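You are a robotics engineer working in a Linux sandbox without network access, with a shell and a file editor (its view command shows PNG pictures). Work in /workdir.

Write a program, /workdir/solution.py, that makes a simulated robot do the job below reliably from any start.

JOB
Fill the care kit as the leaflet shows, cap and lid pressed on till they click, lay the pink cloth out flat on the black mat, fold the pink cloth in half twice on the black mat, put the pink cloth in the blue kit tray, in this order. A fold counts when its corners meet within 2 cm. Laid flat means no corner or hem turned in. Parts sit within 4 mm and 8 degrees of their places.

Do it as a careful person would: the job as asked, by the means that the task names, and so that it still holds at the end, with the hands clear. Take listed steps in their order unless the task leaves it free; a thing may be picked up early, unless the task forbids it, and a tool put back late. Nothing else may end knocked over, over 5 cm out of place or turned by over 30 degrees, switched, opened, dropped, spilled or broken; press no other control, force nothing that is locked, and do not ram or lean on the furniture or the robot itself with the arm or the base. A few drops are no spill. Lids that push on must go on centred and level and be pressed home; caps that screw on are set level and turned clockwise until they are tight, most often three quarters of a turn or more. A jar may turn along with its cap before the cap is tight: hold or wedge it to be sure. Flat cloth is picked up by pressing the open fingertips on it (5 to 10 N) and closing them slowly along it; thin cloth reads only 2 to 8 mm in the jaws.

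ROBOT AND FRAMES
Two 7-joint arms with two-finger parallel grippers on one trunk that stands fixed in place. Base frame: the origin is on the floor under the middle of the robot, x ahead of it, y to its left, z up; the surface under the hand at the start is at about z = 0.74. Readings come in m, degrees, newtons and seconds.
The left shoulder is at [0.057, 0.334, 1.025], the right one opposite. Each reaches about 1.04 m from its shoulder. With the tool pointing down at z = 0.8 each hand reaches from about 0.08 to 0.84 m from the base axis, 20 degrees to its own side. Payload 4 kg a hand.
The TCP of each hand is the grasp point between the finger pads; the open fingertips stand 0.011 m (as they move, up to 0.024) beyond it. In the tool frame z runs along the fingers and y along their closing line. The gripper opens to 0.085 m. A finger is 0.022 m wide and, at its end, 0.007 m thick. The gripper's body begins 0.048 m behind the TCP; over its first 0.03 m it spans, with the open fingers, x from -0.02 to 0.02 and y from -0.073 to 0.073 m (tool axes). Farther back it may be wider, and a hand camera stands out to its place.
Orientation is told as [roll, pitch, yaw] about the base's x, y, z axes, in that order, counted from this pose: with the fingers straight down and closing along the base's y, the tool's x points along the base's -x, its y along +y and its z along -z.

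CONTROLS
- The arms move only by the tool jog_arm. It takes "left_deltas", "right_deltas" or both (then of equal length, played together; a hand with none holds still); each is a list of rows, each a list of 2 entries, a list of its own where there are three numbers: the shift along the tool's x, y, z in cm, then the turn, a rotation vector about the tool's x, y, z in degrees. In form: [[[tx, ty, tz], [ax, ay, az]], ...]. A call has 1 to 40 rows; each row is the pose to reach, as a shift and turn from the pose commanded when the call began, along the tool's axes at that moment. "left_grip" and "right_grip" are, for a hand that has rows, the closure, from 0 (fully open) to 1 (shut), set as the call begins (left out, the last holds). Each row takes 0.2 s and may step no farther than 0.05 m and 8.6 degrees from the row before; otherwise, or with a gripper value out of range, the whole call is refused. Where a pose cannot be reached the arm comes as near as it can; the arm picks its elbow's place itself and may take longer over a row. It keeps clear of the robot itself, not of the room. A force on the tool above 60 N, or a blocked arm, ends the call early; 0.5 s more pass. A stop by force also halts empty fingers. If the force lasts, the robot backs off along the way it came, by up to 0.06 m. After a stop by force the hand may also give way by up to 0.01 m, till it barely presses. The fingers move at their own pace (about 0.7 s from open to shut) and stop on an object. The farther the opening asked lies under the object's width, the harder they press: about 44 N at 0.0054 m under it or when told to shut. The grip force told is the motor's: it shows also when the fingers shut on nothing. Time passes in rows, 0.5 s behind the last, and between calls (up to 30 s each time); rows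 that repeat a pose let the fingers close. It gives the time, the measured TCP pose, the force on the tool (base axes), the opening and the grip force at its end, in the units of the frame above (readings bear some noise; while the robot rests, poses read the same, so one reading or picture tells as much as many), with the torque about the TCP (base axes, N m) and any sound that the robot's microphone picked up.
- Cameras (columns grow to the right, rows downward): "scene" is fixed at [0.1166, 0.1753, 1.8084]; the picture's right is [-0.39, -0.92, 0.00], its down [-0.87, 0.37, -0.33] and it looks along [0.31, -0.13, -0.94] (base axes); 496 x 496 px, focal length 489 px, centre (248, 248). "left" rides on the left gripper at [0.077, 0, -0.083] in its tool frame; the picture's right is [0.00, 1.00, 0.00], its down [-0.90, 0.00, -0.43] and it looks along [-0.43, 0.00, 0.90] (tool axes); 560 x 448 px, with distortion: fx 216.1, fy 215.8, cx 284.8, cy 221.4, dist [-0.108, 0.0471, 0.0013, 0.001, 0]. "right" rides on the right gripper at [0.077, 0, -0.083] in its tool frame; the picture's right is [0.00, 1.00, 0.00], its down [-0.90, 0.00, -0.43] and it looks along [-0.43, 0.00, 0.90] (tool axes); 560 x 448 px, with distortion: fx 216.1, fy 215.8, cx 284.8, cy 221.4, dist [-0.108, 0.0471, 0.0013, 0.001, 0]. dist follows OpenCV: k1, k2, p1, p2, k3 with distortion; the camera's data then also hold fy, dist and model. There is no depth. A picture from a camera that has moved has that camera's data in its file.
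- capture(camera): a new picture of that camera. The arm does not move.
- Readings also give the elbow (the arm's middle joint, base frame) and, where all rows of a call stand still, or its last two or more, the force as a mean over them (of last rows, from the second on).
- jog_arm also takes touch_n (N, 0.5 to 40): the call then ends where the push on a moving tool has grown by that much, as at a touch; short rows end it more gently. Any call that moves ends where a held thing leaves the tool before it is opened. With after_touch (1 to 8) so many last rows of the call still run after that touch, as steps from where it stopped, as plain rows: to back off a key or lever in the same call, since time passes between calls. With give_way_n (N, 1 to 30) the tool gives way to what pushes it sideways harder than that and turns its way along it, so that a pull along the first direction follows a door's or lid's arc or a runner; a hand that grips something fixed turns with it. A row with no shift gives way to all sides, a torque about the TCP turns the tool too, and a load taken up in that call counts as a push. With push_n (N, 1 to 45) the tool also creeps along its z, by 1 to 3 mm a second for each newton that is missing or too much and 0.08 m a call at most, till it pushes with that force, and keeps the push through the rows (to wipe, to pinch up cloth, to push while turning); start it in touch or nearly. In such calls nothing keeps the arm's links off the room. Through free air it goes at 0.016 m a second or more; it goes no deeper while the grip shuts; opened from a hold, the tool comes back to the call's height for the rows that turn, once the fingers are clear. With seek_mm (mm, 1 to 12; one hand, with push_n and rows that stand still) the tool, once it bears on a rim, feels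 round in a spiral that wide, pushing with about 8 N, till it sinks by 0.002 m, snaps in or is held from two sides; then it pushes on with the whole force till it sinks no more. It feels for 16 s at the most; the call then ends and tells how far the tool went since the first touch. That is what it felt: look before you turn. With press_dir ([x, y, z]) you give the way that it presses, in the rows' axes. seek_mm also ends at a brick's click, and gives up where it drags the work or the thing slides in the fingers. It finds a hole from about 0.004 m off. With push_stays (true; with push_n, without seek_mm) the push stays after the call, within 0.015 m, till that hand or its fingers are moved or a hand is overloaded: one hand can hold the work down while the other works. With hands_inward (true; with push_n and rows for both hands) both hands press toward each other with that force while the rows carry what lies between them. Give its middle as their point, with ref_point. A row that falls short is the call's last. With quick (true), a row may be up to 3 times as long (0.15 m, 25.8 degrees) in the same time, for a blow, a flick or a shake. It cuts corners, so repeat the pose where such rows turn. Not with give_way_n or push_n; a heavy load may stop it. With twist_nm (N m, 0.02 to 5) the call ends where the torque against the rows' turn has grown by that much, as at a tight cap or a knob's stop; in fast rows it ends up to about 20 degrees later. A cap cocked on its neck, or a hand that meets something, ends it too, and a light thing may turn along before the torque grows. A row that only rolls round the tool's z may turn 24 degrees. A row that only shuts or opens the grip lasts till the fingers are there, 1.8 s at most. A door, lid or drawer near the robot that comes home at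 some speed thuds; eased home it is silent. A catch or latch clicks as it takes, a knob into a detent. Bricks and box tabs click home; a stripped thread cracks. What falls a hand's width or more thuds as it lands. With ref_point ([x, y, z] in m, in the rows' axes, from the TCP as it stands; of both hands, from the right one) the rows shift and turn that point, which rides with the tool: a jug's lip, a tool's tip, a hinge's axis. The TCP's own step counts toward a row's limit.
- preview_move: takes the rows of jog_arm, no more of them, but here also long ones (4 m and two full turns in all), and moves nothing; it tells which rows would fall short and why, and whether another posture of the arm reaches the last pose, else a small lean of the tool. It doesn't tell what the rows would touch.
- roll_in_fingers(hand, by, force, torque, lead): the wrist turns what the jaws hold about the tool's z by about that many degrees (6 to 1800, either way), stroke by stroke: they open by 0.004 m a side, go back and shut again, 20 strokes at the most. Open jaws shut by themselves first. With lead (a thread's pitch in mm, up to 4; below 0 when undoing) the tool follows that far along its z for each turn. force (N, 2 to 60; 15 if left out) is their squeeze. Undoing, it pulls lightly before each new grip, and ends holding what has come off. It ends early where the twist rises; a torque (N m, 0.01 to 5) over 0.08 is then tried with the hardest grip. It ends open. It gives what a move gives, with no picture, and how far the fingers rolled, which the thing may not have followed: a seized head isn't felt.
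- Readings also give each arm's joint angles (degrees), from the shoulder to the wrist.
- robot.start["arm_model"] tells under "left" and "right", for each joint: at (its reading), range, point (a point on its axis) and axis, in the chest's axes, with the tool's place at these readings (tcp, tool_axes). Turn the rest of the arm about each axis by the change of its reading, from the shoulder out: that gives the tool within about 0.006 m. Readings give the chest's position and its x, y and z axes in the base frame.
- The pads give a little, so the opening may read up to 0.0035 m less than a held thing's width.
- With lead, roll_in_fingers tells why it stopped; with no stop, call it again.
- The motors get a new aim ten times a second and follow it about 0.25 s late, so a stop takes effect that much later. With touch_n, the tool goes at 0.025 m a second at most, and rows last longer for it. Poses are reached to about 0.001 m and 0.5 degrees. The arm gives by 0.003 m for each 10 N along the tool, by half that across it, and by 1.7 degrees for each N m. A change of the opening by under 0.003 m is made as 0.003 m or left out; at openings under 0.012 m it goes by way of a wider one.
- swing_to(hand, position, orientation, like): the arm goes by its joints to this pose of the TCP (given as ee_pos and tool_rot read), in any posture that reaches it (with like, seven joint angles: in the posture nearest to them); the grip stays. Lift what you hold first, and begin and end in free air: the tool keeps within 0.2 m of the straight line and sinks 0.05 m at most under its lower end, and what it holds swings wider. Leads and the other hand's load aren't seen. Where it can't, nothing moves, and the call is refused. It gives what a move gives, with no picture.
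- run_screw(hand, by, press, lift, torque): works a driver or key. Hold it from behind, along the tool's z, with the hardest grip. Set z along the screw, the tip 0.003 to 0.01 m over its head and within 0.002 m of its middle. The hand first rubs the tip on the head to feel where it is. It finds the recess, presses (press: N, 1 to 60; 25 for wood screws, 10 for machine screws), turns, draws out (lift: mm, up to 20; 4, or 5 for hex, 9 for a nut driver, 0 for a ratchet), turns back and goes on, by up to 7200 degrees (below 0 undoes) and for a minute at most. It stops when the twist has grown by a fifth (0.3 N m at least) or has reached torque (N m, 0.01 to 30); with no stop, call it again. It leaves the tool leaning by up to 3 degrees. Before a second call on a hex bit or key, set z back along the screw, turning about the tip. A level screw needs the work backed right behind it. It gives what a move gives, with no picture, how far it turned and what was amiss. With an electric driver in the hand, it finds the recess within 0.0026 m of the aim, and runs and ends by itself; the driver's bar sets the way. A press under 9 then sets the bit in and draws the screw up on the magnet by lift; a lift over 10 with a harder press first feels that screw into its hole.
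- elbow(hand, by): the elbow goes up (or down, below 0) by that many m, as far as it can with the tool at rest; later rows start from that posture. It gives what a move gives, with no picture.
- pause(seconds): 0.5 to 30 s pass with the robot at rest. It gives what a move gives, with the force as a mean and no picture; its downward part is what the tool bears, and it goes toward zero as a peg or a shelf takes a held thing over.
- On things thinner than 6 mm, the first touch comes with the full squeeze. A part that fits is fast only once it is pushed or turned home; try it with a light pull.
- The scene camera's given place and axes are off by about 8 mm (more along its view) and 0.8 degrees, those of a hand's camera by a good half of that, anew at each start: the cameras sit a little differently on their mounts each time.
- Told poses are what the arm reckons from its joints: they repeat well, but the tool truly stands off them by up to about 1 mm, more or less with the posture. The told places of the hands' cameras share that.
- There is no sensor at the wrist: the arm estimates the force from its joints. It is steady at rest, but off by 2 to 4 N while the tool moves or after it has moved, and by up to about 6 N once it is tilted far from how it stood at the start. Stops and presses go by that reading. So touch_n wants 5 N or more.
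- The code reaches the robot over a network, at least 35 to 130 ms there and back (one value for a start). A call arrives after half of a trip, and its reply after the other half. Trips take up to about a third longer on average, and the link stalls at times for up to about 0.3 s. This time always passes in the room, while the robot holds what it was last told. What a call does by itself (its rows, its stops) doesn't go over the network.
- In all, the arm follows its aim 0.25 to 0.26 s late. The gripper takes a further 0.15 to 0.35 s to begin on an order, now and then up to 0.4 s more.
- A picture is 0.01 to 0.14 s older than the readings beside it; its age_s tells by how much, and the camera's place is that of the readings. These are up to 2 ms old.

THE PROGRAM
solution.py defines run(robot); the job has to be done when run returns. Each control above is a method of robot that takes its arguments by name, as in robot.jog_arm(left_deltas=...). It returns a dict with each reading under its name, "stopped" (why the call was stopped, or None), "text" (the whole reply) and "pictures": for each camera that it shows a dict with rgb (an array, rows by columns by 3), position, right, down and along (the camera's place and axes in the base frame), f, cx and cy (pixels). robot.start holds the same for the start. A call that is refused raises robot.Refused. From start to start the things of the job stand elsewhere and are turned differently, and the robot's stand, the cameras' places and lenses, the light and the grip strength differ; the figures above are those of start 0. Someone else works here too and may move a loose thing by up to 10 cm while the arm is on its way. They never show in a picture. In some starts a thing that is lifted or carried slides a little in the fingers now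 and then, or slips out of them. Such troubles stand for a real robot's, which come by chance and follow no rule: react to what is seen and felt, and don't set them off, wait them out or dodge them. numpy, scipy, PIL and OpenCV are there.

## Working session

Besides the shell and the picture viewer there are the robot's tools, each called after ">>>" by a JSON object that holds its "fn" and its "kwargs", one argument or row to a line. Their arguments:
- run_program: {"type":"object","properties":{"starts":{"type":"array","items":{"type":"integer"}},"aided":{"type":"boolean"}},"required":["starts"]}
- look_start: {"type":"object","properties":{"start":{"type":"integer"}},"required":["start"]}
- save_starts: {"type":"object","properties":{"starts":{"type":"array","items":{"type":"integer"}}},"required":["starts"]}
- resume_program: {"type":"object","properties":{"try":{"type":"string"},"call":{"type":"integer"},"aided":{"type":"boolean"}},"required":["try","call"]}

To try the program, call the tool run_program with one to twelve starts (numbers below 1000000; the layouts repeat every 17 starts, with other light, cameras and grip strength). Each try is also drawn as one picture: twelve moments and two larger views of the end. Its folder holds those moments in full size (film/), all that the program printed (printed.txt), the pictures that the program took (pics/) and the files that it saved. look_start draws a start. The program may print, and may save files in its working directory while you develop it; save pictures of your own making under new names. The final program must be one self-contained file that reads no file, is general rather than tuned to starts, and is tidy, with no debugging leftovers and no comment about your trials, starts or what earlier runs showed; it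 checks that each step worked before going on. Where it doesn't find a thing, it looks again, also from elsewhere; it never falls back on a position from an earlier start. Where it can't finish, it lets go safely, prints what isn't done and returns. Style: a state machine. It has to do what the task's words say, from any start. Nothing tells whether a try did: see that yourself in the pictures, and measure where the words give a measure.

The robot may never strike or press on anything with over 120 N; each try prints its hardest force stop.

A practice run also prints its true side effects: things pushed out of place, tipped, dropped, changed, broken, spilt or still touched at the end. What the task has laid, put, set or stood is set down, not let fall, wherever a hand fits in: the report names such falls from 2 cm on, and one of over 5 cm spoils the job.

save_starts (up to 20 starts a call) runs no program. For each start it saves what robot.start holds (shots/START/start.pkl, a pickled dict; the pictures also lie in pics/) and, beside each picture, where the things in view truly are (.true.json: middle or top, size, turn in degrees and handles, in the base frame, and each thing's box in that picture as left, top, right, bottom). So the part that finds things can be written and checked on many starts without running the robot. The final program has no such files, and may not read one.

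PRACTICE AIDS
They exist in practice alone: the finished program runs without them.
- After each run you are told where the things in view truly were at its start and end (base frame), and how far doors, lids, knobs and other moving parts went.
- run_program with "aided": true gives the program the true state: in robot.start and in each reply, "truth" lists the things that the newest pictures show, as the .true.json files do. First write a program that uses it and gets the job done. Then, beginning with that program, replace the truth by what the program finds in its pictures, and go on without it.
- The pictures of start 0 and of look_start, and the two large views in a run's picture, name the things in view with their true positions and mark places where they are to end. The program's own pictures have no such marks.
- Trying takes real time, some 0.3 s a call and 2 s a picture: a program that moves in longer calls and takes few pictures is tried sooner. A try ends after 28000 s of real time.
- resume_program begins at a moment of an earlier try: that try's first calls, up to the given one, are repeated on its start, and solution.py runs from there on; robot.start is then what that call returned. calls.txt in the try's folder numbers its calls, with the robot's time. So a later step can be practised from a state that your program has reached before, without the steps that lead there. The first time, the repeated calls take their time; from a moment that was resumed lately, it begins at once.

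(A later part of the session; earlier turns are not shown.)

```bash
cd /workdir && wc -l src/*.py && cat src/00_head.py src/10_hands.py src/60_clothmoves.py
```

```text
   91 src/00_head.py
  195 src/10_hands.py
  161 src/20_view.py
  182 src/30_kitsee.py
  260 src/40_cloth.py
  273 src/50_job.py
  288 src/60_clothmoves.py
  300 src/61_clothjob.py
   14 src/90_run.py
 1764 total
"""Fills the care kit, then lays the pink cloth flat, folds it twice and puts it in the tray.

Two state machines run one after the other, KitJob and ClothJob. Each step is checked by sight or feel,
and what is found decides which state comes next. Lengths are in m, angles in degrees.
"""
import itertools
import math
from contextlib import suppress
from dataclasses import dataclass, replace
from functools import cached_property
from typing import NamedTuple

import cv2
import numpy as np
from scipy.ndimage import distance_transform_edt, gaussian_filter1d, map_coordinates
from scipy.optimize import least_squares
from scipy.spatial.transform import Rotation

TABLE = 0.74
UP = np.array([0.0, 0.0, 1.0])
SHOULDER = {'left': np.array([0.06, 0.33, 1.025]), 'right': np.array([0.06, -0.33, 1.025])}
CAMERA_ON_TOOL = np.array([0.077, 0.0, -0.083])
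FULL_OPENING = 0.085


# ---------------------------------------------------------------------------- geometry

def norm(v):
    return np.linalg.norm(v, axis=-1)


def unit(v):
    return v / norm(v)[..., None]


def bearing(v):
    return math.degrees(math.atan2(v[1], v[0]))


def towards(angle):
    return np.array([math.cos(math.radians(angle)), math.sin(math.radians(angle)), 0.0])


def wrap(angle):
    return (angle + 180) % 360 - 180


def at(point, z):
    return np.array([point[0], point[1], z], float)


def spin(angle):
    c, s, _ = towards(angle)
    return np.array([[c, -s, 0], [s, c, 0], [0, 0, 1]])


def ring(count):
    """Level unit vectors all the way round."""
    return np.array([towards(360 * k / count) for k in range(count)])


def grid(half, step):
    """Level offsets that cover a square, row by row."""
    ticks = np.arange(-half, half + step / 2, step)
    return np.stack(np.meshgrid(ticks, ticks, [0.0], indexing='ij'), -1).reshape(-1, 3)


def square(values):
    """Values that belong to a grid, as an image."""
    return values.reshape(2 * (math.isqrt(len(values)),) + values.shape[1:])


def ramp(value, zero, one):
    """0 at zero, 1 at one, a straight line between them."""
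    return np.clip((value - zero) / (one - zero), 0, 1)


@dataclass(frozen=True, eq=False)
class Place:
    """Where a flat thing lies and how it is turned."""
    origin: np.ndarray
    turn: float = 0.0

    def world(self, local):
        return self.origin + np.asarray(local) @ spin(self.turn).T

    def local(self, point):
        return (point - self.origin) @ spin(self.turn)

    def way(self, angle):
        return towards(self.turn + angle)


# ---------------------------------------------------------------------------- hands

SHORT = 'the hand fell short'


class Interrupted(Exception):
    """A move did not get where it should: something was in the way, or left the fingers."""


class GiveUp(Exception):
    """The job cannot be finished."""


def tip_length(opening):
    """How far the fingertips stand beyond the grasp point."""
    return 0.0245 - 0.0135 * (opening / FULL_OPENING) ** 3


def hand_pieces(opening):
    """Points all over each piece of the hand (fingers, body, wrist, camera), in the tool's axes."""
    gap, tip = opening / 2, tip_length(opening)
    boxes = [((-0.011, 0.011), (gap, gap + 0.008), (-0.016, tip)),
             ((-0.012, 0.012), (gap, gap + 0.018), (-0.026, -0.012)),
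             ((-0.020, 0.020), (gap * 0.8, gap + 0.032), (-0.048, -0.026)),
             ((-0.020, 0.020), (0, 0.073), (-0.080, -0.048)),
             ((-0.040, 0.040), (0, 0.060), (-0.200, -0.080)),
             ((0.040, 0.100), (0, 0.030), (-0.120, -0.066))]
    halves = [np.array(list(itertools.product(*(np.linspace(low, high, 2 + int((high - low) / 0.014))
                                                for low, high in box)))) for box in boxes]
    return [half * [1, side, 1] for half in halves for side in (1, -1)]


@dataclass(frozen=True, eq=False)
class Pose:
    """A hand's grasp point. Its camera stands out toward heading and the fingers close across that;
    pitch leans the fingers toward the heading, roll to the left of it."""
    point: np.ndarray
    heading: float = 0.0
    pitch: float = 0.0
    roll: float = 0.0

    @property
    def angles(self):
        return np.array([self.heading, self.pitch, self.roll])

    @property
    def axes(self):
        turn = Rotation.from_euler('xyz', [self.roll, -self.pitch, self.heading], degrees=True)
        return turn.as_matrix() * [1, -1, -1]

    @property
    def tip(self):
        return self.point + self.axes[:, 2] * tip_length(0)

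    def shifted(self, shift):
        return replace(self, point=self.point + shift)

    def at_least(self, z):
        return self.shifted(UP * max(0, z - self.point[2]))

    def holding(self, on_tool, point):
        """The same attitude, with the point on_tool (in the tool's axes) at point."""
        return replace(self, point=point - self.axes @ on_tool)

    def blend(self, other, share):
        return Pose(self.point + (other.point - self.point) * share,
                    *(self.angles + (other.angles - self.angles) * share))


def azimuth(hand, point):
    return bearing(point - SHOULDER[hand])


def within_arm(hand, pose):
    return 0.28 < norm(pose.point - 0.31 * pose.axes[:, 2] - SHOULDER[hand]) < 0.712


def reachable(hand, pose):
    return within_arm(hand, pose) and abs(pose.heading - azimuth(hand, pose.point)) <= 135


LEANS = sorted(itertools.product(range(-60, 61, 3), repeat=2), key=lambda lean: math.hypot(*lean))
FINGERTIPS = np.array([0, 0, tip_length(0)])


def reaching(hand, pose, pivot=FINGERTIPS):
    """The pose, leant about pivot (in the tool's axes) by no more than the arm needs."""
    point = pose.point + pose.axes @ pivot
    poses = (replace(pose, pitch=pose.pitch + p, roll=pose.roll + r).holding(pivot, point) for p, r in LEANS)
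    return next((leant for leant in poses if within_arm(hand, leant)), pose)


def tips_at(point, heading, pitch=0.0):
    return Pose(point, heading, pitch).holding(FINGERTIPS, point)


class Hands:
    """Both arms, moved in base coordinates."""

    def __init__(self, robot):
        self.robot = robot
        self.reading = robot.start
        self.mounts = {hand: np.zeros(6) for hand in SHOULDER}
        self.pose = {hand: self.measured(hand) for hand in SHOULDER}  # as last commanded

    def measured(self, hand):
        point = np.array(self.reading[hand + '_ee_pos'], float)
        roll, pitch, yaw = self.reading[hand + '_tool_rot']
        ahead = azimuth(hand, point)
        return Pose(point, ahead + wrap(yaw + 180 - ahead), pitch, -roll)

    def track(self, hand, aim):
        """Keeps the commanded pose, and lets the readings slowly correct it."""
        now = self.measured(hand)
        close = norm(now.point - aim.point) < 0.002 and norm(now.angles - aim.angles) < 1.2
        self.pose[hand] = aim.blend(now, 0.2) if close else now

    def opening(self, hand):
        return self.reading[hand + '_gripper_width']

    def look(self, hand):
        picture = self.robot.capture(camera=hand)['pictures'][hand]
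        return View(picture, self.measured(hand), self.opening(hand), self.mounts[hand])

    def heard_click(self):
        return any(word in self.reading['text'].partition('heard')[2] for word in ('snap', 'click'))

    def play(self, paths, opening=None, **options):
        """Runs a list of poses for each hand, one a row. Returns why it stopped early, or None."""
        for first in range(0, len(next(iter(paths.values()))), 40):
            call = {}
            for hand, path in paths.items():
                now = self.pose[hand]
                call[hand + '_deltas'] = [[((pose.point - now.point) @ now.axes * 100).tolist(),
                                           Rotation.from_matrix(now.axes.T @ pose.axes).as_rotvec(degrees=True).tolist()]
                                          for pose in path[first:first + 40]]
                if opening is not None:
                    call[hand + '_grip'] = float(np.clip(1 - opening / FULL_OPENING, 0, 1))
            self.reading = self.robot.jog_arm(**call, **options)
            for hand, path in paths.items():
                aim = path[first:first + 40][-1]
                self.track(hand, aim)
                if self.reading['stopped'] or norm(self.pose[hand].point - aim.point) > 0.008 and 'push_n' not in options:
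                    return self.reading['stopped'] or SHORT
        return None

    def paths(self, ways, step):
        """Straight lines through each hand's waypoints, cut into rows that keep the hands in step."""
        ways = {hand: [self.pose[hand], *way] for hand, way in ways.items()}
        paths = {hand: [] for hand in ways}
        for k in range(1, len(next(iter(ways.values())))):
            rows = max(math.ceil(max(norm(way[k].point - way[k - 1].point) / step,
                                     norm(way[k].angles - way[k - 1].angles) / 7.2, 0.01)) for way in ways.values())
            for hand, way in ways.items():
                paths[hand] += [way[k - 1].blend(way[k], (row + 1) / rows) for row in range(rows)]
        return paths

    def move(self, step=0.04, opening=None, **ways):
        """Moves through free air; a hand is given a pose or a list of them."""
        paths = self.paths({hand: [reaching(hand, pose) for pose in (way if isinstance(way, list) else [way])]
                            for hand, way in ways.items()}, step)
        stopped = self.play({hand: path + path[-1:] for hand, path in paths.items()}, opening)
        if stopped == SHORT:  # after a press the arm's aim lies deeper than its readings
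            stopped = self.play(self.paths({hand: path[-1:] for hand, path in paths.items()}, step), opening)
        if stopped:
            raise Interrupted(stopped)

    def feel(self, hand, pose, force=6):
        """Moves slowly toward pose; tells whether the hand met something on the way."""
        return bool(self.play(self.paths({hand: [pose]}, 0.004), touch_n=force))

    def press(self, hand, force, rows, opening=None, **options):
        """Presses straight down through the rows: a list of poses, or a number of rows to stand still for."""
        now = self.pose[hand]
        path = [now] * rows if isinstance(rows, int) else rows
        return self.play({hand: path}, opening, push_n=force, press_dir=(-UP @ now.axes).tolist(), **options)

    def bear_down(self, paths, opening=None):
        """Aims the hands at poses within the table, so that the arms' give sets the force on it."""
        self.play(paths, opening)
        if not self.reading['stopped']:
            self.pose.update({hand: path[-1] for hand, path in paths.items()})

    def set_opening(self, opening, *hands):
        self.play({hand: [self.pose[hand]] for hand in hands}, opening)

    def swing(self, hand, pose):
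        """Goes to pose by the joints, elbow up and the wrist in the middle of its range."""
        sign, ahead = (1 if hand == 'right' else -1), azimuth(hand, pose.point)
        self.reading = self.robot.swing_to(
            hand=hand, position=pose.point.tolist(), orientation=[-pose.roll, pose.pitch, wrap(pose.heading + 180)],
            like=[sign * ahead, 0, 0, 105, 0, 55, sign * (pose.heading - ahead)])
        self.track(hand, pose)


@dataclass(frozen=True)
class Grip:
    """A way to pinch cloth: the open fingertips press on it and gather a ridge as they close."""
    opening: float
    outside: float  # how far beyond the given point the outer finger starts
    roll: float  # lowers the outer finger to the mat while the inner one stands on the cloth
    follow: float  # 0.5 keeps the inner finger in its place while they close, 0 their middle


RIDGE = Grip(0.047, 0.0235, 0.0, 0.0)  # astride a line to fold along
HEM = Grip(0.044, 0.003, 0.5, 0.5)
UPPER_HEM = Grip(0.044, -0.01, 0.0, 0.5)  # takes only the upper of two layers
FLAP = Grip(0.036, 0.018, 0.0, 0.5)  # astride a fold that stands up
FOLD = Grip(0.046, 0.005, 2.5, 0.5)  # gathers a fold that lies flat

# How a ridge is trailed down: the way still to go, and the height. A shallow way unrolls corners that meet the mat wrongly.
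FIRST_DESCENT = ((0.21, 0.165), (0.195, 0.128), (0.155, 0.112), (0.095, 0.07), (0.024, 0.02), (0, 0.006))
SECOND_DESCENT = ((0.28, 0.165), (0.27, 0.135), (0.12, 0.1), (0.02, 0.015), (0, 0.006))


@dataclass(frozen=True, eq=False)
class Hold:
    """A pinch: the open hand's pose on the cloth, and the way from its outer finger to its inner one."""
    pose: Pose
    inward: np.ndarray
    grip: Grip
    cost: float = 0.0
    turn: float = 0.0  # what the hand has to turn by to line the held hem up
    level: float = TABLE  # the height of the fingertips when they bear on the cloth

    def closed_to(self, opening, z):
        """The pose for this opening, with the fingertips at height z."""
        pose, grip = self.pose, self.grip
        spot = pose.point + pose.axes[:, 2] * tip_length(grip.opening) + self.inward * (grip.opening - opening) * grip.follow
        roll = grip.roll * np.sign(self.inward @ towards(pose.heading + 90))
        return fingertips_on(at(spot, z), pose.heading, pose.pitch, roll, opening)


def astride(hand, point, inward, pitch, level=TABLE):
    """The hold that gathers a ridge from point on inward. The hand leans about the fingertips' edges at point."""
    ahead = azimuth(hand, point)
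    heading = ahead + wrap(bearing(-inward) - ahead)
    middle = at(point + inward * 0.011 * towards(pitch)[0], TABLE)
    return Hold(fingertips_on(middle, heading, pitch, 0, RIDGE.opening), towards(heading + 90), RIDGE, level=level)


def hands_apart(left, right):
    """Can both hands take these poses without meeting, or one of them being under the other arm?"""
    body = np.vstack(hand_pieces(HEM.opening))[::3]
    one, other = (pose.point + body @ pose.axes.T for pose in (left, right))
    return norm(one[:, None] - other).min() > 0.07 and all(
        norm(np.linspace(SHOULDER[hand], own.point, 20)[:, :2] - beside.point[:2]).min() > 0.14
        for hand, own, beside in (('left', left, right), ('right', right, left)))


class ClothMoves(Machine):
    """What the hands can do with cloth. The left hand does the looking and the dragging."""

    def __init__(self, hands):
        super().__init__(hands)
        self.mat = self.room = self.shape = None

    def look_at_cloth(self, z, *likely):
        """Looks at the likely spots (in the mat's frame), then from elsewhere till the cloth is all in view."""
        best = None
        for x, y in (*likely, (0, 0), (0.1, 0.12), (0.3, 0.1), (0, -0.3), (0.1, 0.3), (-0.15, 0)):
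            beyond = max(0, x - 0.14)
            pose = lookout('left', self.mat.world([x - beyond, y, 0]), 0.42, pitch=8 + 120 * beyond)
            view = self.look_from('left', pose, FULL_OPENING)
            shape, whole = cloth_shape(view, self.mat.world([x, y, 0]), self.room, z)
            if shape and (whole or best is None or shape.area > best.area):
                best = shape
            if whole:
                break
        if best is None:
            raise GiveUp('the cloth is nowhere to be seen')
        self.shape = best
        return best

    def hover(self, hand, pose, opening):
        """Brings the hand over the cloth, a hand's width short of pose."""
        now, above = self.hands.pose[hand], pose.shifted(UP * 0.02 - pose.axes[:, 2] * 0.05)
        high = above.at_least(OVER_PARTS + 0.04)
        self.hands.move(**{hand: [high if now.point[2] > OVER_PARTS else now, above]}, opening=opening)

    # ---- dragging

    def sliding_way(self, start, end):
        """Poses that take the left fingertips from start to end, or None."""
        points = np.linspace(at(start, TABLE), at(end, TABLE), 2 + int(norm(end - start) / 0.1))
        ahead, ways = azimuth('left', points.mean(0)), []
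        for turn in (0, 45, -45, 90, -90):
            way = [self.room.touching('left', point, ahead + turn) for point in points]
            if all(way):
                ways.append((max(norm(pose.angles[1:]) for pose in way) + abs(turn) / 5, way))
                if ways[-1][0] < 20:
                    break
        return min(ways, key=lambda option: option[0])[1] if ways else None

    def slide(self, way, run_up):
        """Draws the cloth's top layer along with the shut left fingertips, through the given poses.
        They skim over it along run_up before they land."""
        first = way[0].shifted(-run_up)
        self.hover('left', first, 0.0)
        self.hands.move(left=first.shifted(UP * 0.014), step=0.02)
        landing = [first.shifted(UP * 0.007), first.shifted(UP * 0.004), way[0].shifted(UP * 0.003)]
        self.hands.bear_down(self.hands.paths({'left': landing + [pose.shifted(-UP * 0.0012) for pose in way[:1] + way + way[-1:]]}, 0.01))
        self.hands.move(left=way[-1].shifted(UP * 0.04))

    # ---- pinching

    def holds_at(self, hand, point, inward, grip, slacks=(0,)):
        """The pinches that the hand can make at point, closing along inward or turned from it by one of the slacks."""
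        for flip, slack in itertools.product((90, -90), slacks):
            closing = spin(slack) @ inward
            spot = at(point + closing * (grip.opening / 2 - grip.outside - 0.011 * abs(towards(slack)[1])), TABLE)
            ahead = azimuth(hand, spot)
            heading = ahead + wrap(bearing(closing) + flip - ahead)
            pose = self.room.touching(hand, spot, heading, grip.opening, level=True, most=45)
            if pose:
                yield Hold(pose, closing, grip, abs(slack) / 15 + (pose.pitch / 30) ** 2 + abs(heading - ahead) / 200)

    def best_hold(self, hand, point, inward, grip):
        return min(self.holds_at(hand, point, inward, grip), key=lambda hold: hold.cost, default=None)

    def approach(self, holds):
        """Brings the hands over their holds. Tells whether the cloth still lies where it was seen."""
        for hand, hold in holds.items():
            self.hover(hand, hold.pose, hold.grip.opening)
        return self.shape.lies_in(self.hands.look(hand))

    def bear_down(self, holds, opening, depths, shut=False):
        self.hands.bear_down({hand: [hold.closed_to(opening, hold.level - depth) for depth in depths]
                              for hand, hold in holds.items()}, 0.0 if shut else opening)

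    def land(self, holds):
        """Presses the hovering fingertips on the cloth. Returns the holds with the heights that they met it at."""
        opening = max(hold.grip.opening for hold in holds.values())
        self.hands.move(**{hand: hold.closed_to(opening, TABLE + 0.016) for hand, hold in holds.items()})
        self.bear_down(holds, opening, (-0.009, -0.003, 0.002, 0.005, 0.005))
        return {hand: replace(hold, level=TABLE + (self.hands.measured(hand).point - hold.closed_to(opening, TABLE).point)[2])
                for hand, hold in holds.items()}

    def gather(self, holds):
        """Shuts the landed fingers step by step. Tells whether all hands hold cloth."""
        for opening in np.arange(0.012, max(map(self.hands.opening, holds)) - 0.002, 0.006)[::-1]:
            self.bear_down(holds, opening, [0.004])
        self.bear_down(holds, 0.004, [0.002] * 3, shut=True)
        self.bear_down(holds, 0.004, [-0.003] * 2, shut=True)
        return self.holding(*holds)

    def pinch_fold(self, hold):
        """Shuts the hovering right hand on the last fold. Tells whether it has a sure hold of it."""
        if hold.grip is FOLD:
            self.gather(self.land({'right': hold}))
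        else:
            self.hands.move(right=hold.closed_to(FLAP.opening, TABLE + 0.02), step=0.012)
            for opening in (FLAP.opening, 0.027, 0.018, 0.012, 0.0):
                self.hands.bear_down({'right': [hold.closed_to(max(opening, 0.004), hold.level + 0.005)] * 3}, opening)
        return self.holding('right', least=0.0014)

    def stand_on_lower_hem(self, hem, back):
        """Fingertips only draw the layer that they stand on. So the hovering right hand slides the upper of two layers
        back from their hem, then leans till the fingertips' outer edges stand on the lower one. Returns that hold."""
        def hem_now():
            points = hem + np.linspace(-0.016, 0.016, 11)[:, None] * np.cross(UP, back)
            return hem - back * (hem_shift(self.hands.look('right'), points, -back) or 0)

        hem = hem_now()
        edge = hem - back * 0.005
        hold = self.land({'right': astride('right', edge, back, 2)})['right']
        self.bear_down({'right': hold}, RIDGE.opening, [0.0005])
        for _ in range(6):  # the lower layer may slide along for a while
            if (edge - hem) @ back < 0.0025:
                edge = hem + back * 0.0037
                self.bear_down({'right': astride('right', edge, back, 2, hold.level)}, RIDGE.opening, [0.0005] * 3)
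                hem = hem_now()
        leaning = [astride('right', edge, back, pitch, hold.level - 0.0012) for pitch in (2, -4, -10, -16, -22, -28, -28)]
        self.hands.bear_down({'right': [hold.closed_to(RIDGE.opening, hold.level - 0.004) for hold in leaning]})
        return leaning[-1]

    def draw_taut(self, hold, back):
        """The right hand strokes its ridge's upper layer out to the hem again, and takes the ridge anew."""
        stroke = [(11, 7), (22, 7), (22, 2), (22, -1), (22, -1), (17, -1), (11, -1), (6, -1), (6, -1), (6, 2), (6, 5), (1, 5), (1, 4)]
        for opening, steps in ((0.0135, [(0, 4)] * 3), (0.0135, stroke), (0.0, [(1, 4)] * 4)):  # mm back and up
            self.hands.bear_down({'right': [hold.closed_to(opening, hold.level + z / 1000).shifted(back * x / 1000)
                                            for x, z in steps]}, opening)

    def spread(self, holds):
        """Undoes a pinch: the fingertips stroke the ridge flat as they open."""
        for opening in (0.014, 0.026, 0.038):
            self.bear_down(holds, opening, [0.001])
        self.let_go(*holds)

    def holding(self, *hands, least=0.001):
        return all(least < self.hands.opening(hand) < 0.016 for hand in hands)

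    def carry(self, stations, step):
        self.hands.move(**{hand: [station[hand] for station in stations] for hand in stations[0]}, step=step)

    def let_go(self, *hands, wipe=(np.zeros(3),)):
        """Opens the hands a little, strokes the cloth by the shifts in wipe and lifts them off; the right one goes to rest."""
        poses = {hand: self.hands.pose[hand] for hand in hands}
        self.hands.play({hand: [pose] * 2 for hand, pose in poses.items()}, max(0.03, *map(self.hands.opening, hands)))
        for shifts, step in ((wipe, 0.008), ([wipe[-1] + UP * 0.055], 0.015)):
            self.hands.move(**{hand: [pose.shifted(shift) for shift in shifts] for hand, pose in poses.items()}, step=step)
        if 'right' in hands:
            now = self.hands.pose['right']
            self.hands.move(right=[now.shifted([-0.03, -0.04, 0.09]), REST['right']])

    # ---- hanging it up and laying it down

    def raise_ridge(self, height):
        self.carry([{hand: fingertips_on(at(pose.tip, TABLE + height), pose.heading, pose.pitch, 0, 0)
                     for hand, pose in self.hands.pose.items()}], 0.012)

    def leaves_cloth_at(self, point):
        """Does the right hand see a layer lying at point, under the ridge that it has raised?"""
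        view, points = self.hands.look('right'), at(point, TABLE) + grid(0.004, 0.002)
        return pink_or_glaring(view.rgb[view.pixels(points)]).mean() > 0.6

    def trail(self, end, onward, descent):
        """Lifts the ridge that both hands hold till the halves hang together, and lays them down behind it.
        It travels onward as it sinks, and comes to rest across that way with its middle at end."""
        def station(middle, height, share=1.0):
            turn = share * wrap(2 * (bearing(poses['left'].tip - poses['right'].tip) - bearing(onward) - 90)) / -2
            return {hand: fingertips_on(at(middle + spin(turn) @ (pose.tip - start) * 0.995, TABLE + height),
                                        pose.heading + turn, pose.pitch, 0, 0) for hand, pose in poses.items()}

        poses = dict(self.hands.pose)
        start = (poses['left'].tip + poses['right'].tip) / 2
        top, *way_down = (station(end - onward * to_go, height) for to_go, height in descent)
        self.carry([station(start, descent[0][1], 0), top], 0.02)
        self.carry(way_down, 0.015)

    def corner_holds(self, hand, tip, length, grip):
        """The pinches near a tip, on the hem of this length that leads to the other hand."""
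        way = 1 if hand == 'left' else -1
        spots = [azimuth(hand, self.mat.world([x, 0.1 * way, 0])) for x in (-0.2, 0.14)]
        point, along, stray = self.shape.edge(tip, way, 0.04)
        point = point - along * np.clip((SIDE + 0.004 - length) / 2, 0, 0.024)
        turn = wrap(-90 * way - bearing(along))
        for hold in self.holds_at(hand, point, np.cross(UP, along) * way, grip, (0, 15, -15)):
            if all(abs(hold.pose.heading + turn - spot) < 135 for spot in spots):
                yield replace(hold, turn=turn, cost=hold.cost + 6 * ramp(stray, 0.002, 0.008))

    def pair_holds(self, first, second, grip):
        """Holds for the left hand at a tip and for the right at the next one counterclockwise, or None."""
        length = norm(second.point - first.point)
        pairs = itertools.product(self.corner_holds('left', first, length, grip), self.corner_holds('right', second, length, grip))
        for left, right in sorted(pairs, key=lambda pair: pair[0].cost + pair[1].cost):
            if first.point[1] > second.point[1] - 0.05 and hands_apart(left.pose, right.pose):
                return {'left': left, 'right': right}

    def hem_holds(self, grip):
        """The best holds for both hands at the two ends of one hem, or None."""
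        plans = []
        for first, second in itertools.permutations([tip for tip in self.shape.tips if tip.angle < 130], 2):
            beyond = self.shape.share_beyond(first.point, second.point)
            if 0.17 < norm(second.point - first.point) < 0.32 and beyond < 0.3:
                holds = self.pair_holds(first, second, grip)
                if holds:
                    plans.append((min(first.flaw, 5) + min(second.flaw, 5) + 10 * beyond
                                  + sum(hold.cost for hold in holds.values()) / 3, holds))
        return min(plans, key=lambda plan: plan[0])[1] if plans else None

    def shake_out(self, holds, away):
        """Lifts the cloth by a hem, pulls that taut and lays the cloth down away from the robot (1) or toward it (-1)."""
        def station(middle, gap, share=1.0):
            across = towards(90 + (1 - share) * (bearing(left - right) - 90))
            return {hand: tips_at(middle + side * gap / 2 * across, holds[hand].pose.heading + share * holds[hand].turn)
                    for hand, side in (('left', 1), ('right', -1))}

        if not self.approach(holds) or not self.gather(self.land(holds)):
            return self.let_go(*holds)
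        left, right = (self.hands.pose[hand].tip for hand in ('left', 'right'))
        gap, top = norm(left - right), self.mat.world([-0.1, -0.015, 0])
        self.carry([station(at((left + right) / 2 * (1 - share) + top * share, TABLE + z), gap, share)
                    for share, z in ((0, 0.04), (0.25, 0.15), (0.5, 0.23), (0.75, 0.3), (1, 0.32))], 0.035)
        self.hands.feel('left', self.hands.pose['left'].shifted(towards(90) * max(0.01, 0.29 - gap)), 5)
        if not self.holding(*holds):
            raise Interrupted('the cloth slipped')
        gap = norm(self.hands.pose['left'].tip - self.hands.pose['right'].tip) - 0.008
        self.carry([station(self.mat.world([away * x - 0.03, -0.015, z]), gap)
                    for x, z in ((-0.17, 0.31), (-0.17, 0.26), (-0.05, 0.13), (0.08, 0.03), (0.115, 0.005))], 0.025)
        self.let_go(*holds, wipe=[towards(0) * 0.035 * away])
```

```bash
cd /workdir && cat src/61_clothjob.py src/90_run.py
```

```text
CLOTH_STEPS = ['lay the cloth flat', 'fold it in half', 'fold it in half again', 'put it in the tray']
UNFOLD = 'fold the cloth neatly'


class ClothJob(ClothMoves):
    """Lays the cloth flat, folds it twice and puts it in the tray."""

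    def __init__(self, hands, kit):
        super().__init__(hands)
        self.kit = kit
        self.folds = 0
        self.least_lack, self.stalled = math.inf, 0  # the flattest that it has lain, and how many looks ago
        self.dragged_to = []
        self.squared_at = None  # after how many drags it was last squared up
        self.misses = 0  # pinches that did not get hold of the last fold
        self.steps_done = 0

    def undone(self):
        return CLOTH_STEPS[self.steps_done:]

    # ---- finding the mat and the cloth

    def begin(self):
        self.hands.move(right=[self.hands.pose['right'].at_least(OVER_PARTS + 0.05), REST['right']])
        return self.calibrate

    def find_mat(self):
        for spot in ((0.48, 0.2), (0.4, 0.05), (0.55, 0.35), (0.6, 0.1)):
            view = self.look_from('left', lookout('left', spot, 0.48, pitch=10))
            self.mat = spot_mat(view)
            if self.mat:
                return view
        raise GiveUp('the mat is nowhere to be seen')

    def calibrate(self):
        """Finds how the left camera sits on its hand, and what stands behind the mat."""
        self.count('calibrate', 3)
        views = [self.find_mat()]
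        ahead = azimuth('left', self.mat.origin)
        for x, y, height, heading, pitch in ((0, 0, 0.26, ahead + 90, 0), (-0.03, 0, 0.26, ahead - 90, 0),
                                             (0, 0, 0.42, 0, 8), (0.08, -0.1, 0.42, 0, 25), (0.12, 0.15, 0.42, 0, 28)):
            views.append(self.look_from('left', lookout('left', self.mat.world([x, y, 0]), height, heading, pitch)))
        self.mat, mount, share = align(MAT_OUTLINE, self.mat, views, self.hands.mounts['left'])
        if share < 0.6:
            return self.calibrate
        self.hands.mounts['left'] = mount
        self.room = Room(self.mat, views, self.kit)
        return self.inspect

    def inspect(self):
        """Looks at the cloth and decides what it needs next."""
        self.count('look at the cloth', 60)
        shape = self.look_at_cloth(TABLE + 0.001 * 2 ** self.folds)
        on_mat = self.room.margin(shape.outline).min() > 0.002
        if self.folds == 2 and shape.is_rectangle(SIDE / 2 - 0.006, SIDE / 2, 0.018):
            self.steps_done = 3
            return self.stow
        if self.folds and shape.is_rectangle(SIDE / 2 - 0.002, SIDE - 0.002, 0.0095):
            self.steps_done = 2
            return self.fold_twice
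        self.steps_done = 0
        if self.folds and shape.is_rectangle(SIDE / 2, SIDE - 0.025, 0.045):
            return self.unfold
        self.folds = 0
        if shape.lack < self.least_lack - 0.006:
            self.least_lack, self.stalled = shape.lack, 0
        else:
            self.stalled += 1
        if shape.is_flat(0.011 if self.tries.get('turn the cloth over', 0) < 2 or self.stalled < 3 else 0.02):
            self.steps_done = int(on_mat)
            return self.square_up if on_mat else self.centre
        if self.stalled >= (5 if shape.lack > 0.04 else 10):
            return self.turn_over
        if shape.area < 0.052:
            return self.draw_out
        if self.stalled % 3 == 2 and shape.lack < 0.05:
            return self.iron
        return self.centre if self.stalled in (4, 7) else self.smooth

    # ---- laying it flat

    def drag(self, options, otherwise=None, run_up=0.0):
        """Makes the cheapest drag that the hand has room for, of options (cost, start, end)."""
        def cost(option):
            return option[0] + 3 * sum(norm(option[1] - end) < 0.03 for end in self.dragged_to[-3:])

        for _, start, end in sorted(options, key=cost):
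            way = self.sliding_way(start, end)
            if way:
                self.dragged_to.append(end)
                self.slide(way, run_up * unit(end - start))
                return self.inspect
        return otherwise or self.turn_over

    def draw_out(self):
        """Draws a heap's most corner-like tip over the mat, so that the cloth trails out behind it."""
        shape, options = self.shape, []
        ends = self.mat.world(grid(0.18, 0.02))
        ends = ends[(ends[:, 0] < self.mat.origin[0] + 0.15) & (self.room.margin(ends) > 0.012)]
        for tip in shape.tips:
            way, length = unit(ends - tip.inside + 1e-9), norm(ends - tip.inside)
            outward = unit(unit(tip.point - shape.middle) - 0.5 * tip.inward)
            middles = shape.middle + way * np.maximum(length - 0.1, 0)[:, None]
            cost = (min(tip.flaw, 5) + 5 * (1 - way @ outward) + 4 * ramp(length, 0.14, 0.0)
                    + 25 * norm(middles - self.mat.world([-0.01, -0.02, 0])))
            options.append((cost.min(), tip.inside, ends[cost.argmin()]))
        return self.drag(options)

    def corner_drags(self, unrolling):
        """Outward drags of the corners, rated by where they leave the cloth and by how much they unroll of it.

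        What is turned under sticks to the mat, so it rolls out as the rest is drawn away from it.
        """
        shape, options = self.shape, []
        rim, gaps = shape.shortfalls()
        missing = norm(gaps)
        slants, lengths = np.array(list(itertools.product(range(-40, 41, 10), np.arange(0.06 if self.stalled else 0.03, 0.25, 0.015)))).T
        for tip in shape.tips:
            ends = tip.inside - lengths[:, None] * np.array([spin(slant) @ tip.inward for slant in slants])
            moved, turns = shape.dragged(tip.inside, ends, rim)
            outline, _ = shape.dragged(tip.inside, ends, shape.outline[::20])
            rolled = 0.4 * ((moved - rim) * unit(gaps + 1e-9)).sum(-1)
            rolled = np.minimum(rolled, np.maximum(rolled, 0) * ramp(missing, 0.02, 0.04))
            left = np.maximum(missing + rolled, -0.01) * (missing > 0.009)
            cost = (unrolling * (1000 * left.mean(1) + 500 * left.max(1))
                    + 300 * np.maximum(0.03 - self.room.margin(moved), 0).mean(1)
                    + 300 * (~self.room.on_table(outline, 0) | (self.room.gap(outline) < 0.005)).mean(1)
                    + 0.15 * np.abs(wrap(4 * (shape.whole.turn + turns)) / 4)
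                    + 2 / (1 + self.stalled) * np.clip(tip.flaw - 1.5, 0, 6) + (slants / 35) ** 2)
            cost[~self.room.on_table(ends, 0.018)] = math.inf
            options += [(cost[k], tip.inside, ends[k]) for k in np.argsort(cost)[:6] if cost[k] < math.inf]
        return options

    def smooth(self):
        return self.drag(self.corner_drags(unrolling=True))

    def centre(self):
        return self.drag(self.corner_drags(unrolling=False))

    def brush_out(self, point, lack, otherwise):
        """Brushes what may be curled up toward its place, point, presses it down there and draws the cloth taut."""
        whole = self.shape.whole
        outward = unit(whole.world(np.trunc(whole.local(point) / (0.4 * SIDE))) - whole.origin)
        start = point - 0.018 * outward
        pulls = [length for length in (0.025, 0.015) if self.room.margin(point + length * outward) > 0.004] + [0.006]
        return self.drag([(-pull, start, start + pull * outward) for pull in pulls if self.room.on_table(start, 0.016)],
                         otherwise, 0.03 + 1.5 * lack)

    def iron(self):
        """What does not roll out may be creased upward."""
        return self.brush_out(self.shape.worst[0], self.shape.lack, self.centre)

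    def square_up(self):
        """The near right corner ends up outermost, where it needs the most cloth: its diagonal must not be slack."""
        near_right, far_right, far_left, near_left = self.shape.corners()
        if norm(near_right - far_left) > norm(far_right - near_left) + 0.003 or self.squared_at == len(self.dragged_to):
            return self.fold_once
        self.squared_at = len(self.dragged_to) + 1
        return self.brush_out(near_right, 0.0, self.fold_once)

    def turn_over(self):
        """What dragging does not undo falls open when the cloth hangs by two neighbouring corners, or comes on top."""
        self.count('turn the cloth over', 8)
        holds, self.least_lack = self.hem_holds(HEM), math.inf
        if not holds:
            return self.draw_out
        self.shake_out(holds, 1)
        return self.inspect

    # ---- folding it

    def fold_once(self):
        """Both hands lift the cloth by the ends of its middle line, so that the halves hang equally long."""
        near_right, far_right, far_left, near_left = self.shape.corners()
        # Wrinkles run along the longer diagonal, so a side's slack lies in its half toward that.
        skew = np.clip((norm(far_right - near_left) - norm(far_left - near_right)) / 0.01, -0.6, 0.6)
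        left, right = ((near + far) / 2 + unit(far - near) * share * max(0, SIDE - norm(far - near)) / 2
                       for near, far, share in ((near_left, far_left, -skew), (near_right, far_right, skew)))
        inward = {'left': unit(right - left), 'right': unit(left - right)}
        onward = np.cross(inward['right'], UP)
        holds = {hand: self.best_hold(hand, end + inward[hand] * 0.014, onward, RIDGE)
                 for hand, end in (('left', left), ('right', right))}
        if not all(holds.values()):
            return self.centre
        if not self.approach(holds):
            self.let_go(*holds)
            return self.inspect
        self.gather(holds := self.land(holds))
        for hand, other in itertools.permutations(holds):
            if self.holding(other) and not self.holding(hand):  # a ridge that is lifted runs on to the far hem
                self.hands.move(**{one: self.hands.pose[one].shifted(UP * 0.025) for one in holds}, step=0.012)
                self.hands.set_opening(RIDGE.opening, hand)
                self.gather(self.land({hand: replace(holds[hand], pose=holds[hand].pose.shifted(inward[hand] * 0.01))}))
        if self.holding(*holds):
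            self.folds, self.least_lack = 1, math.inf
            self.raise_ridge(0.04)
            self.trail(self.mat.world([0.04, -0.048, 0]), self.mat.way(0), FIRST_DESCENT)
            self.let_go(*holds, wipe=[UP * 0.004, UP * 0.004 + self.mat.way(0) * 0.025])
        else:
            self.let_go(*holds)
        return self.inspect

    def fold_twice(self):
        """Lifts the strip by its middle line too: the left hand at the first fold, the right at both open hems."""
        self.count('fold the cloth again', 10)
        near_right, far_right, far_left, near_left = self.shape.corners()
        back = np.cross(unit(near_left + far_left - near_right - far_right), UP)
        hem, fold = self.shape.hem(-back, (near_right + near_left) / 2), self.shape.hem(back, (far_right + far_left) / 2)
        self.hands.move(left=tips_at(self.mat.world([0.1, 0.2, 0.22]), 0))
        if not self.approach({'right': astride('right', hem, back, 2)}):
            self.let_go('right')
            return self.inspect
        right, left = self.stand_on_lower_hem(hem, back), astride('left', fold + back * 0.005 + np.cross(UP, back) * 0.002, -back, 0)
        self.hover('left', left.pose, RIDGE.opening)
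        holds = {**self.land({'left': left}), 'right': right}
        if self.gather(holds):
            self.draw_taut(right, back)
        # The thicker the ridge, the more evenly both layers are gathered into it.
        if self.holding('left') and self.holding('right', least=0.00305 if self.tries.get(UNFOLD, 0) < 3 else 0.0022):
            self.raise_ridge(0.04)
            if not self.leaves_cloth_at(self.hands.pose['right'].tip + back * 0.02):
                self.folds = 2
                self.trail(self.mat.world([0.0, -0.125, 0]), self.mat.way(-90), SECOND_DESCENT)
                self.let_go(*holds)
                return self.inspect
            self.raise_ridge(0.008)
        self.spread(holds)
        return self.inspect

    def unfold(self):
        """Opens a strip that is uneven or creased, with the same face up, so that it can be folded anew."""
        self.count(UNFOLD, 6)
        holds = self.hem_holds(UPPER_HEM)
        if not holds:
            self.folds = 0
            return self.draw_out
        self.shake_out(holds, -1)
        return self.inspect

    # ---- putting it in the tray

    def stow(self):
        """Draws the folded cloth by its last fold over the tray's rim, so that its layers never hang free."""
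        self.count('put the cloth in the tray', 8)
        self.hands.move(left=REST['left'])
        near_right, far_right, *_ = self.shape.corners()
        along = unit(far_right - near_right)
        inward = np.cross(UP, along)
        fold = self.shape.hem(-inward, (near_right + far_right) / 2)
        entered = self.room.in_tray(fold, 0.022)
        if entered:
            hold = Hold(tips_at(at(fold, TABLE), bearing(along)), inward, FLAP, level=TABLE + 0.003 - 0.001 * self.misses)
        else:
            self.kit.find_tray()
            hold = self.best_hold('right', fold, inward, FOLD if self.misses % 2 else FLAP)
        if hold is None:
            self.folds = 0
            return self.inspect
        tray = self.kit.tray
        heading = hold.pose.heading + wrap(tray.turn - bearing(along))
        found = self.approach({'right': hold})
        if not found or not self.pinch_fold(hold):
            self.misses += found
            self.let_go('right')
            return self.check_stowed
        way = [at(self.hands.pose['right'].tip - inward * 0.005, TABLE + 0.03)] + [
            tray.world(COMPARTMENT + [0, y, z]) for y, z in ((0.144, 0.075), (-0.006, 0.075), (-0.041, 0.04), (-0.066, 0.011))]
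        self.hands.move(right=[tips_at(point, heading) for point in way[:1] + way[1 + 2 * entered:]], step=0.015)
        self.let_go('right')
        return self.check_stowed

    def check_stowed(self):
        shape = self.look_at_cloth(TABLE + 0.008, self.mat.local(self.kit.tray.world(COMPARTMENT + [0, 0.05, 0]))[:2])
        if not self.room.in_tray(shape.outline, -0.004).all():
            return self.stow
        if shape.sides.max() > SIDE / 2 + 0.02:
            raise GiveUp('the cloth came out of its folds in the tray')
        return self.finish

    def finish(self):
        self.hands.move(left=REST['left'])

    def recover(self):
        """Trails what is still held down onto the mat, lets go and clears the hands away."""
        poses = dict(self.hands.pose)
        held = [hand for hand in poses if 0.0003 < self.hands.opening(hand) < 0.012 and poses[hand].tip[2] > TABLE + 0.05]
        if held:
            middle = np.mean([poses[hand].tip for hand in held], 0)
            for x, sink in ((-0.1, 0), (0.05, middle[2] - TABLE - 0.012)):
                shift = [self.mat.origin[0] + x - middle[0], 0, 0]
                self.hands.move(**{hand: tips_at(poses[hand].tip + shift - UP * sink, poses[hand].heading)
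                                   for hand in held}, step=0.025)
        self.hands.set_opening(0.04, 'left', 'right')
        for hand in ('left', 'right'):
            self.hands.move(**{hand: self.hands.pose[hand].at_least(OVER_PARTS + 0.05)})
        for hand in ('right', 'left'):
            self.hands.swing(hand, REST[hand])
        return self.inspect


def run(robot):
    hands = Hands(robot)
    kit = KitJob(hands)
    cloth = ClothJob(hands, kit)
    for job in (kit, cloth):
        try:
            job.run()
        except GiveUp as reason:
            with suppress(Interrupted, robot.Refused):
                job.recover()
            print(f'Gave up, as {reason}. Not done:', '; '.join(kit.undone() + cloth.undone()))
            return
```

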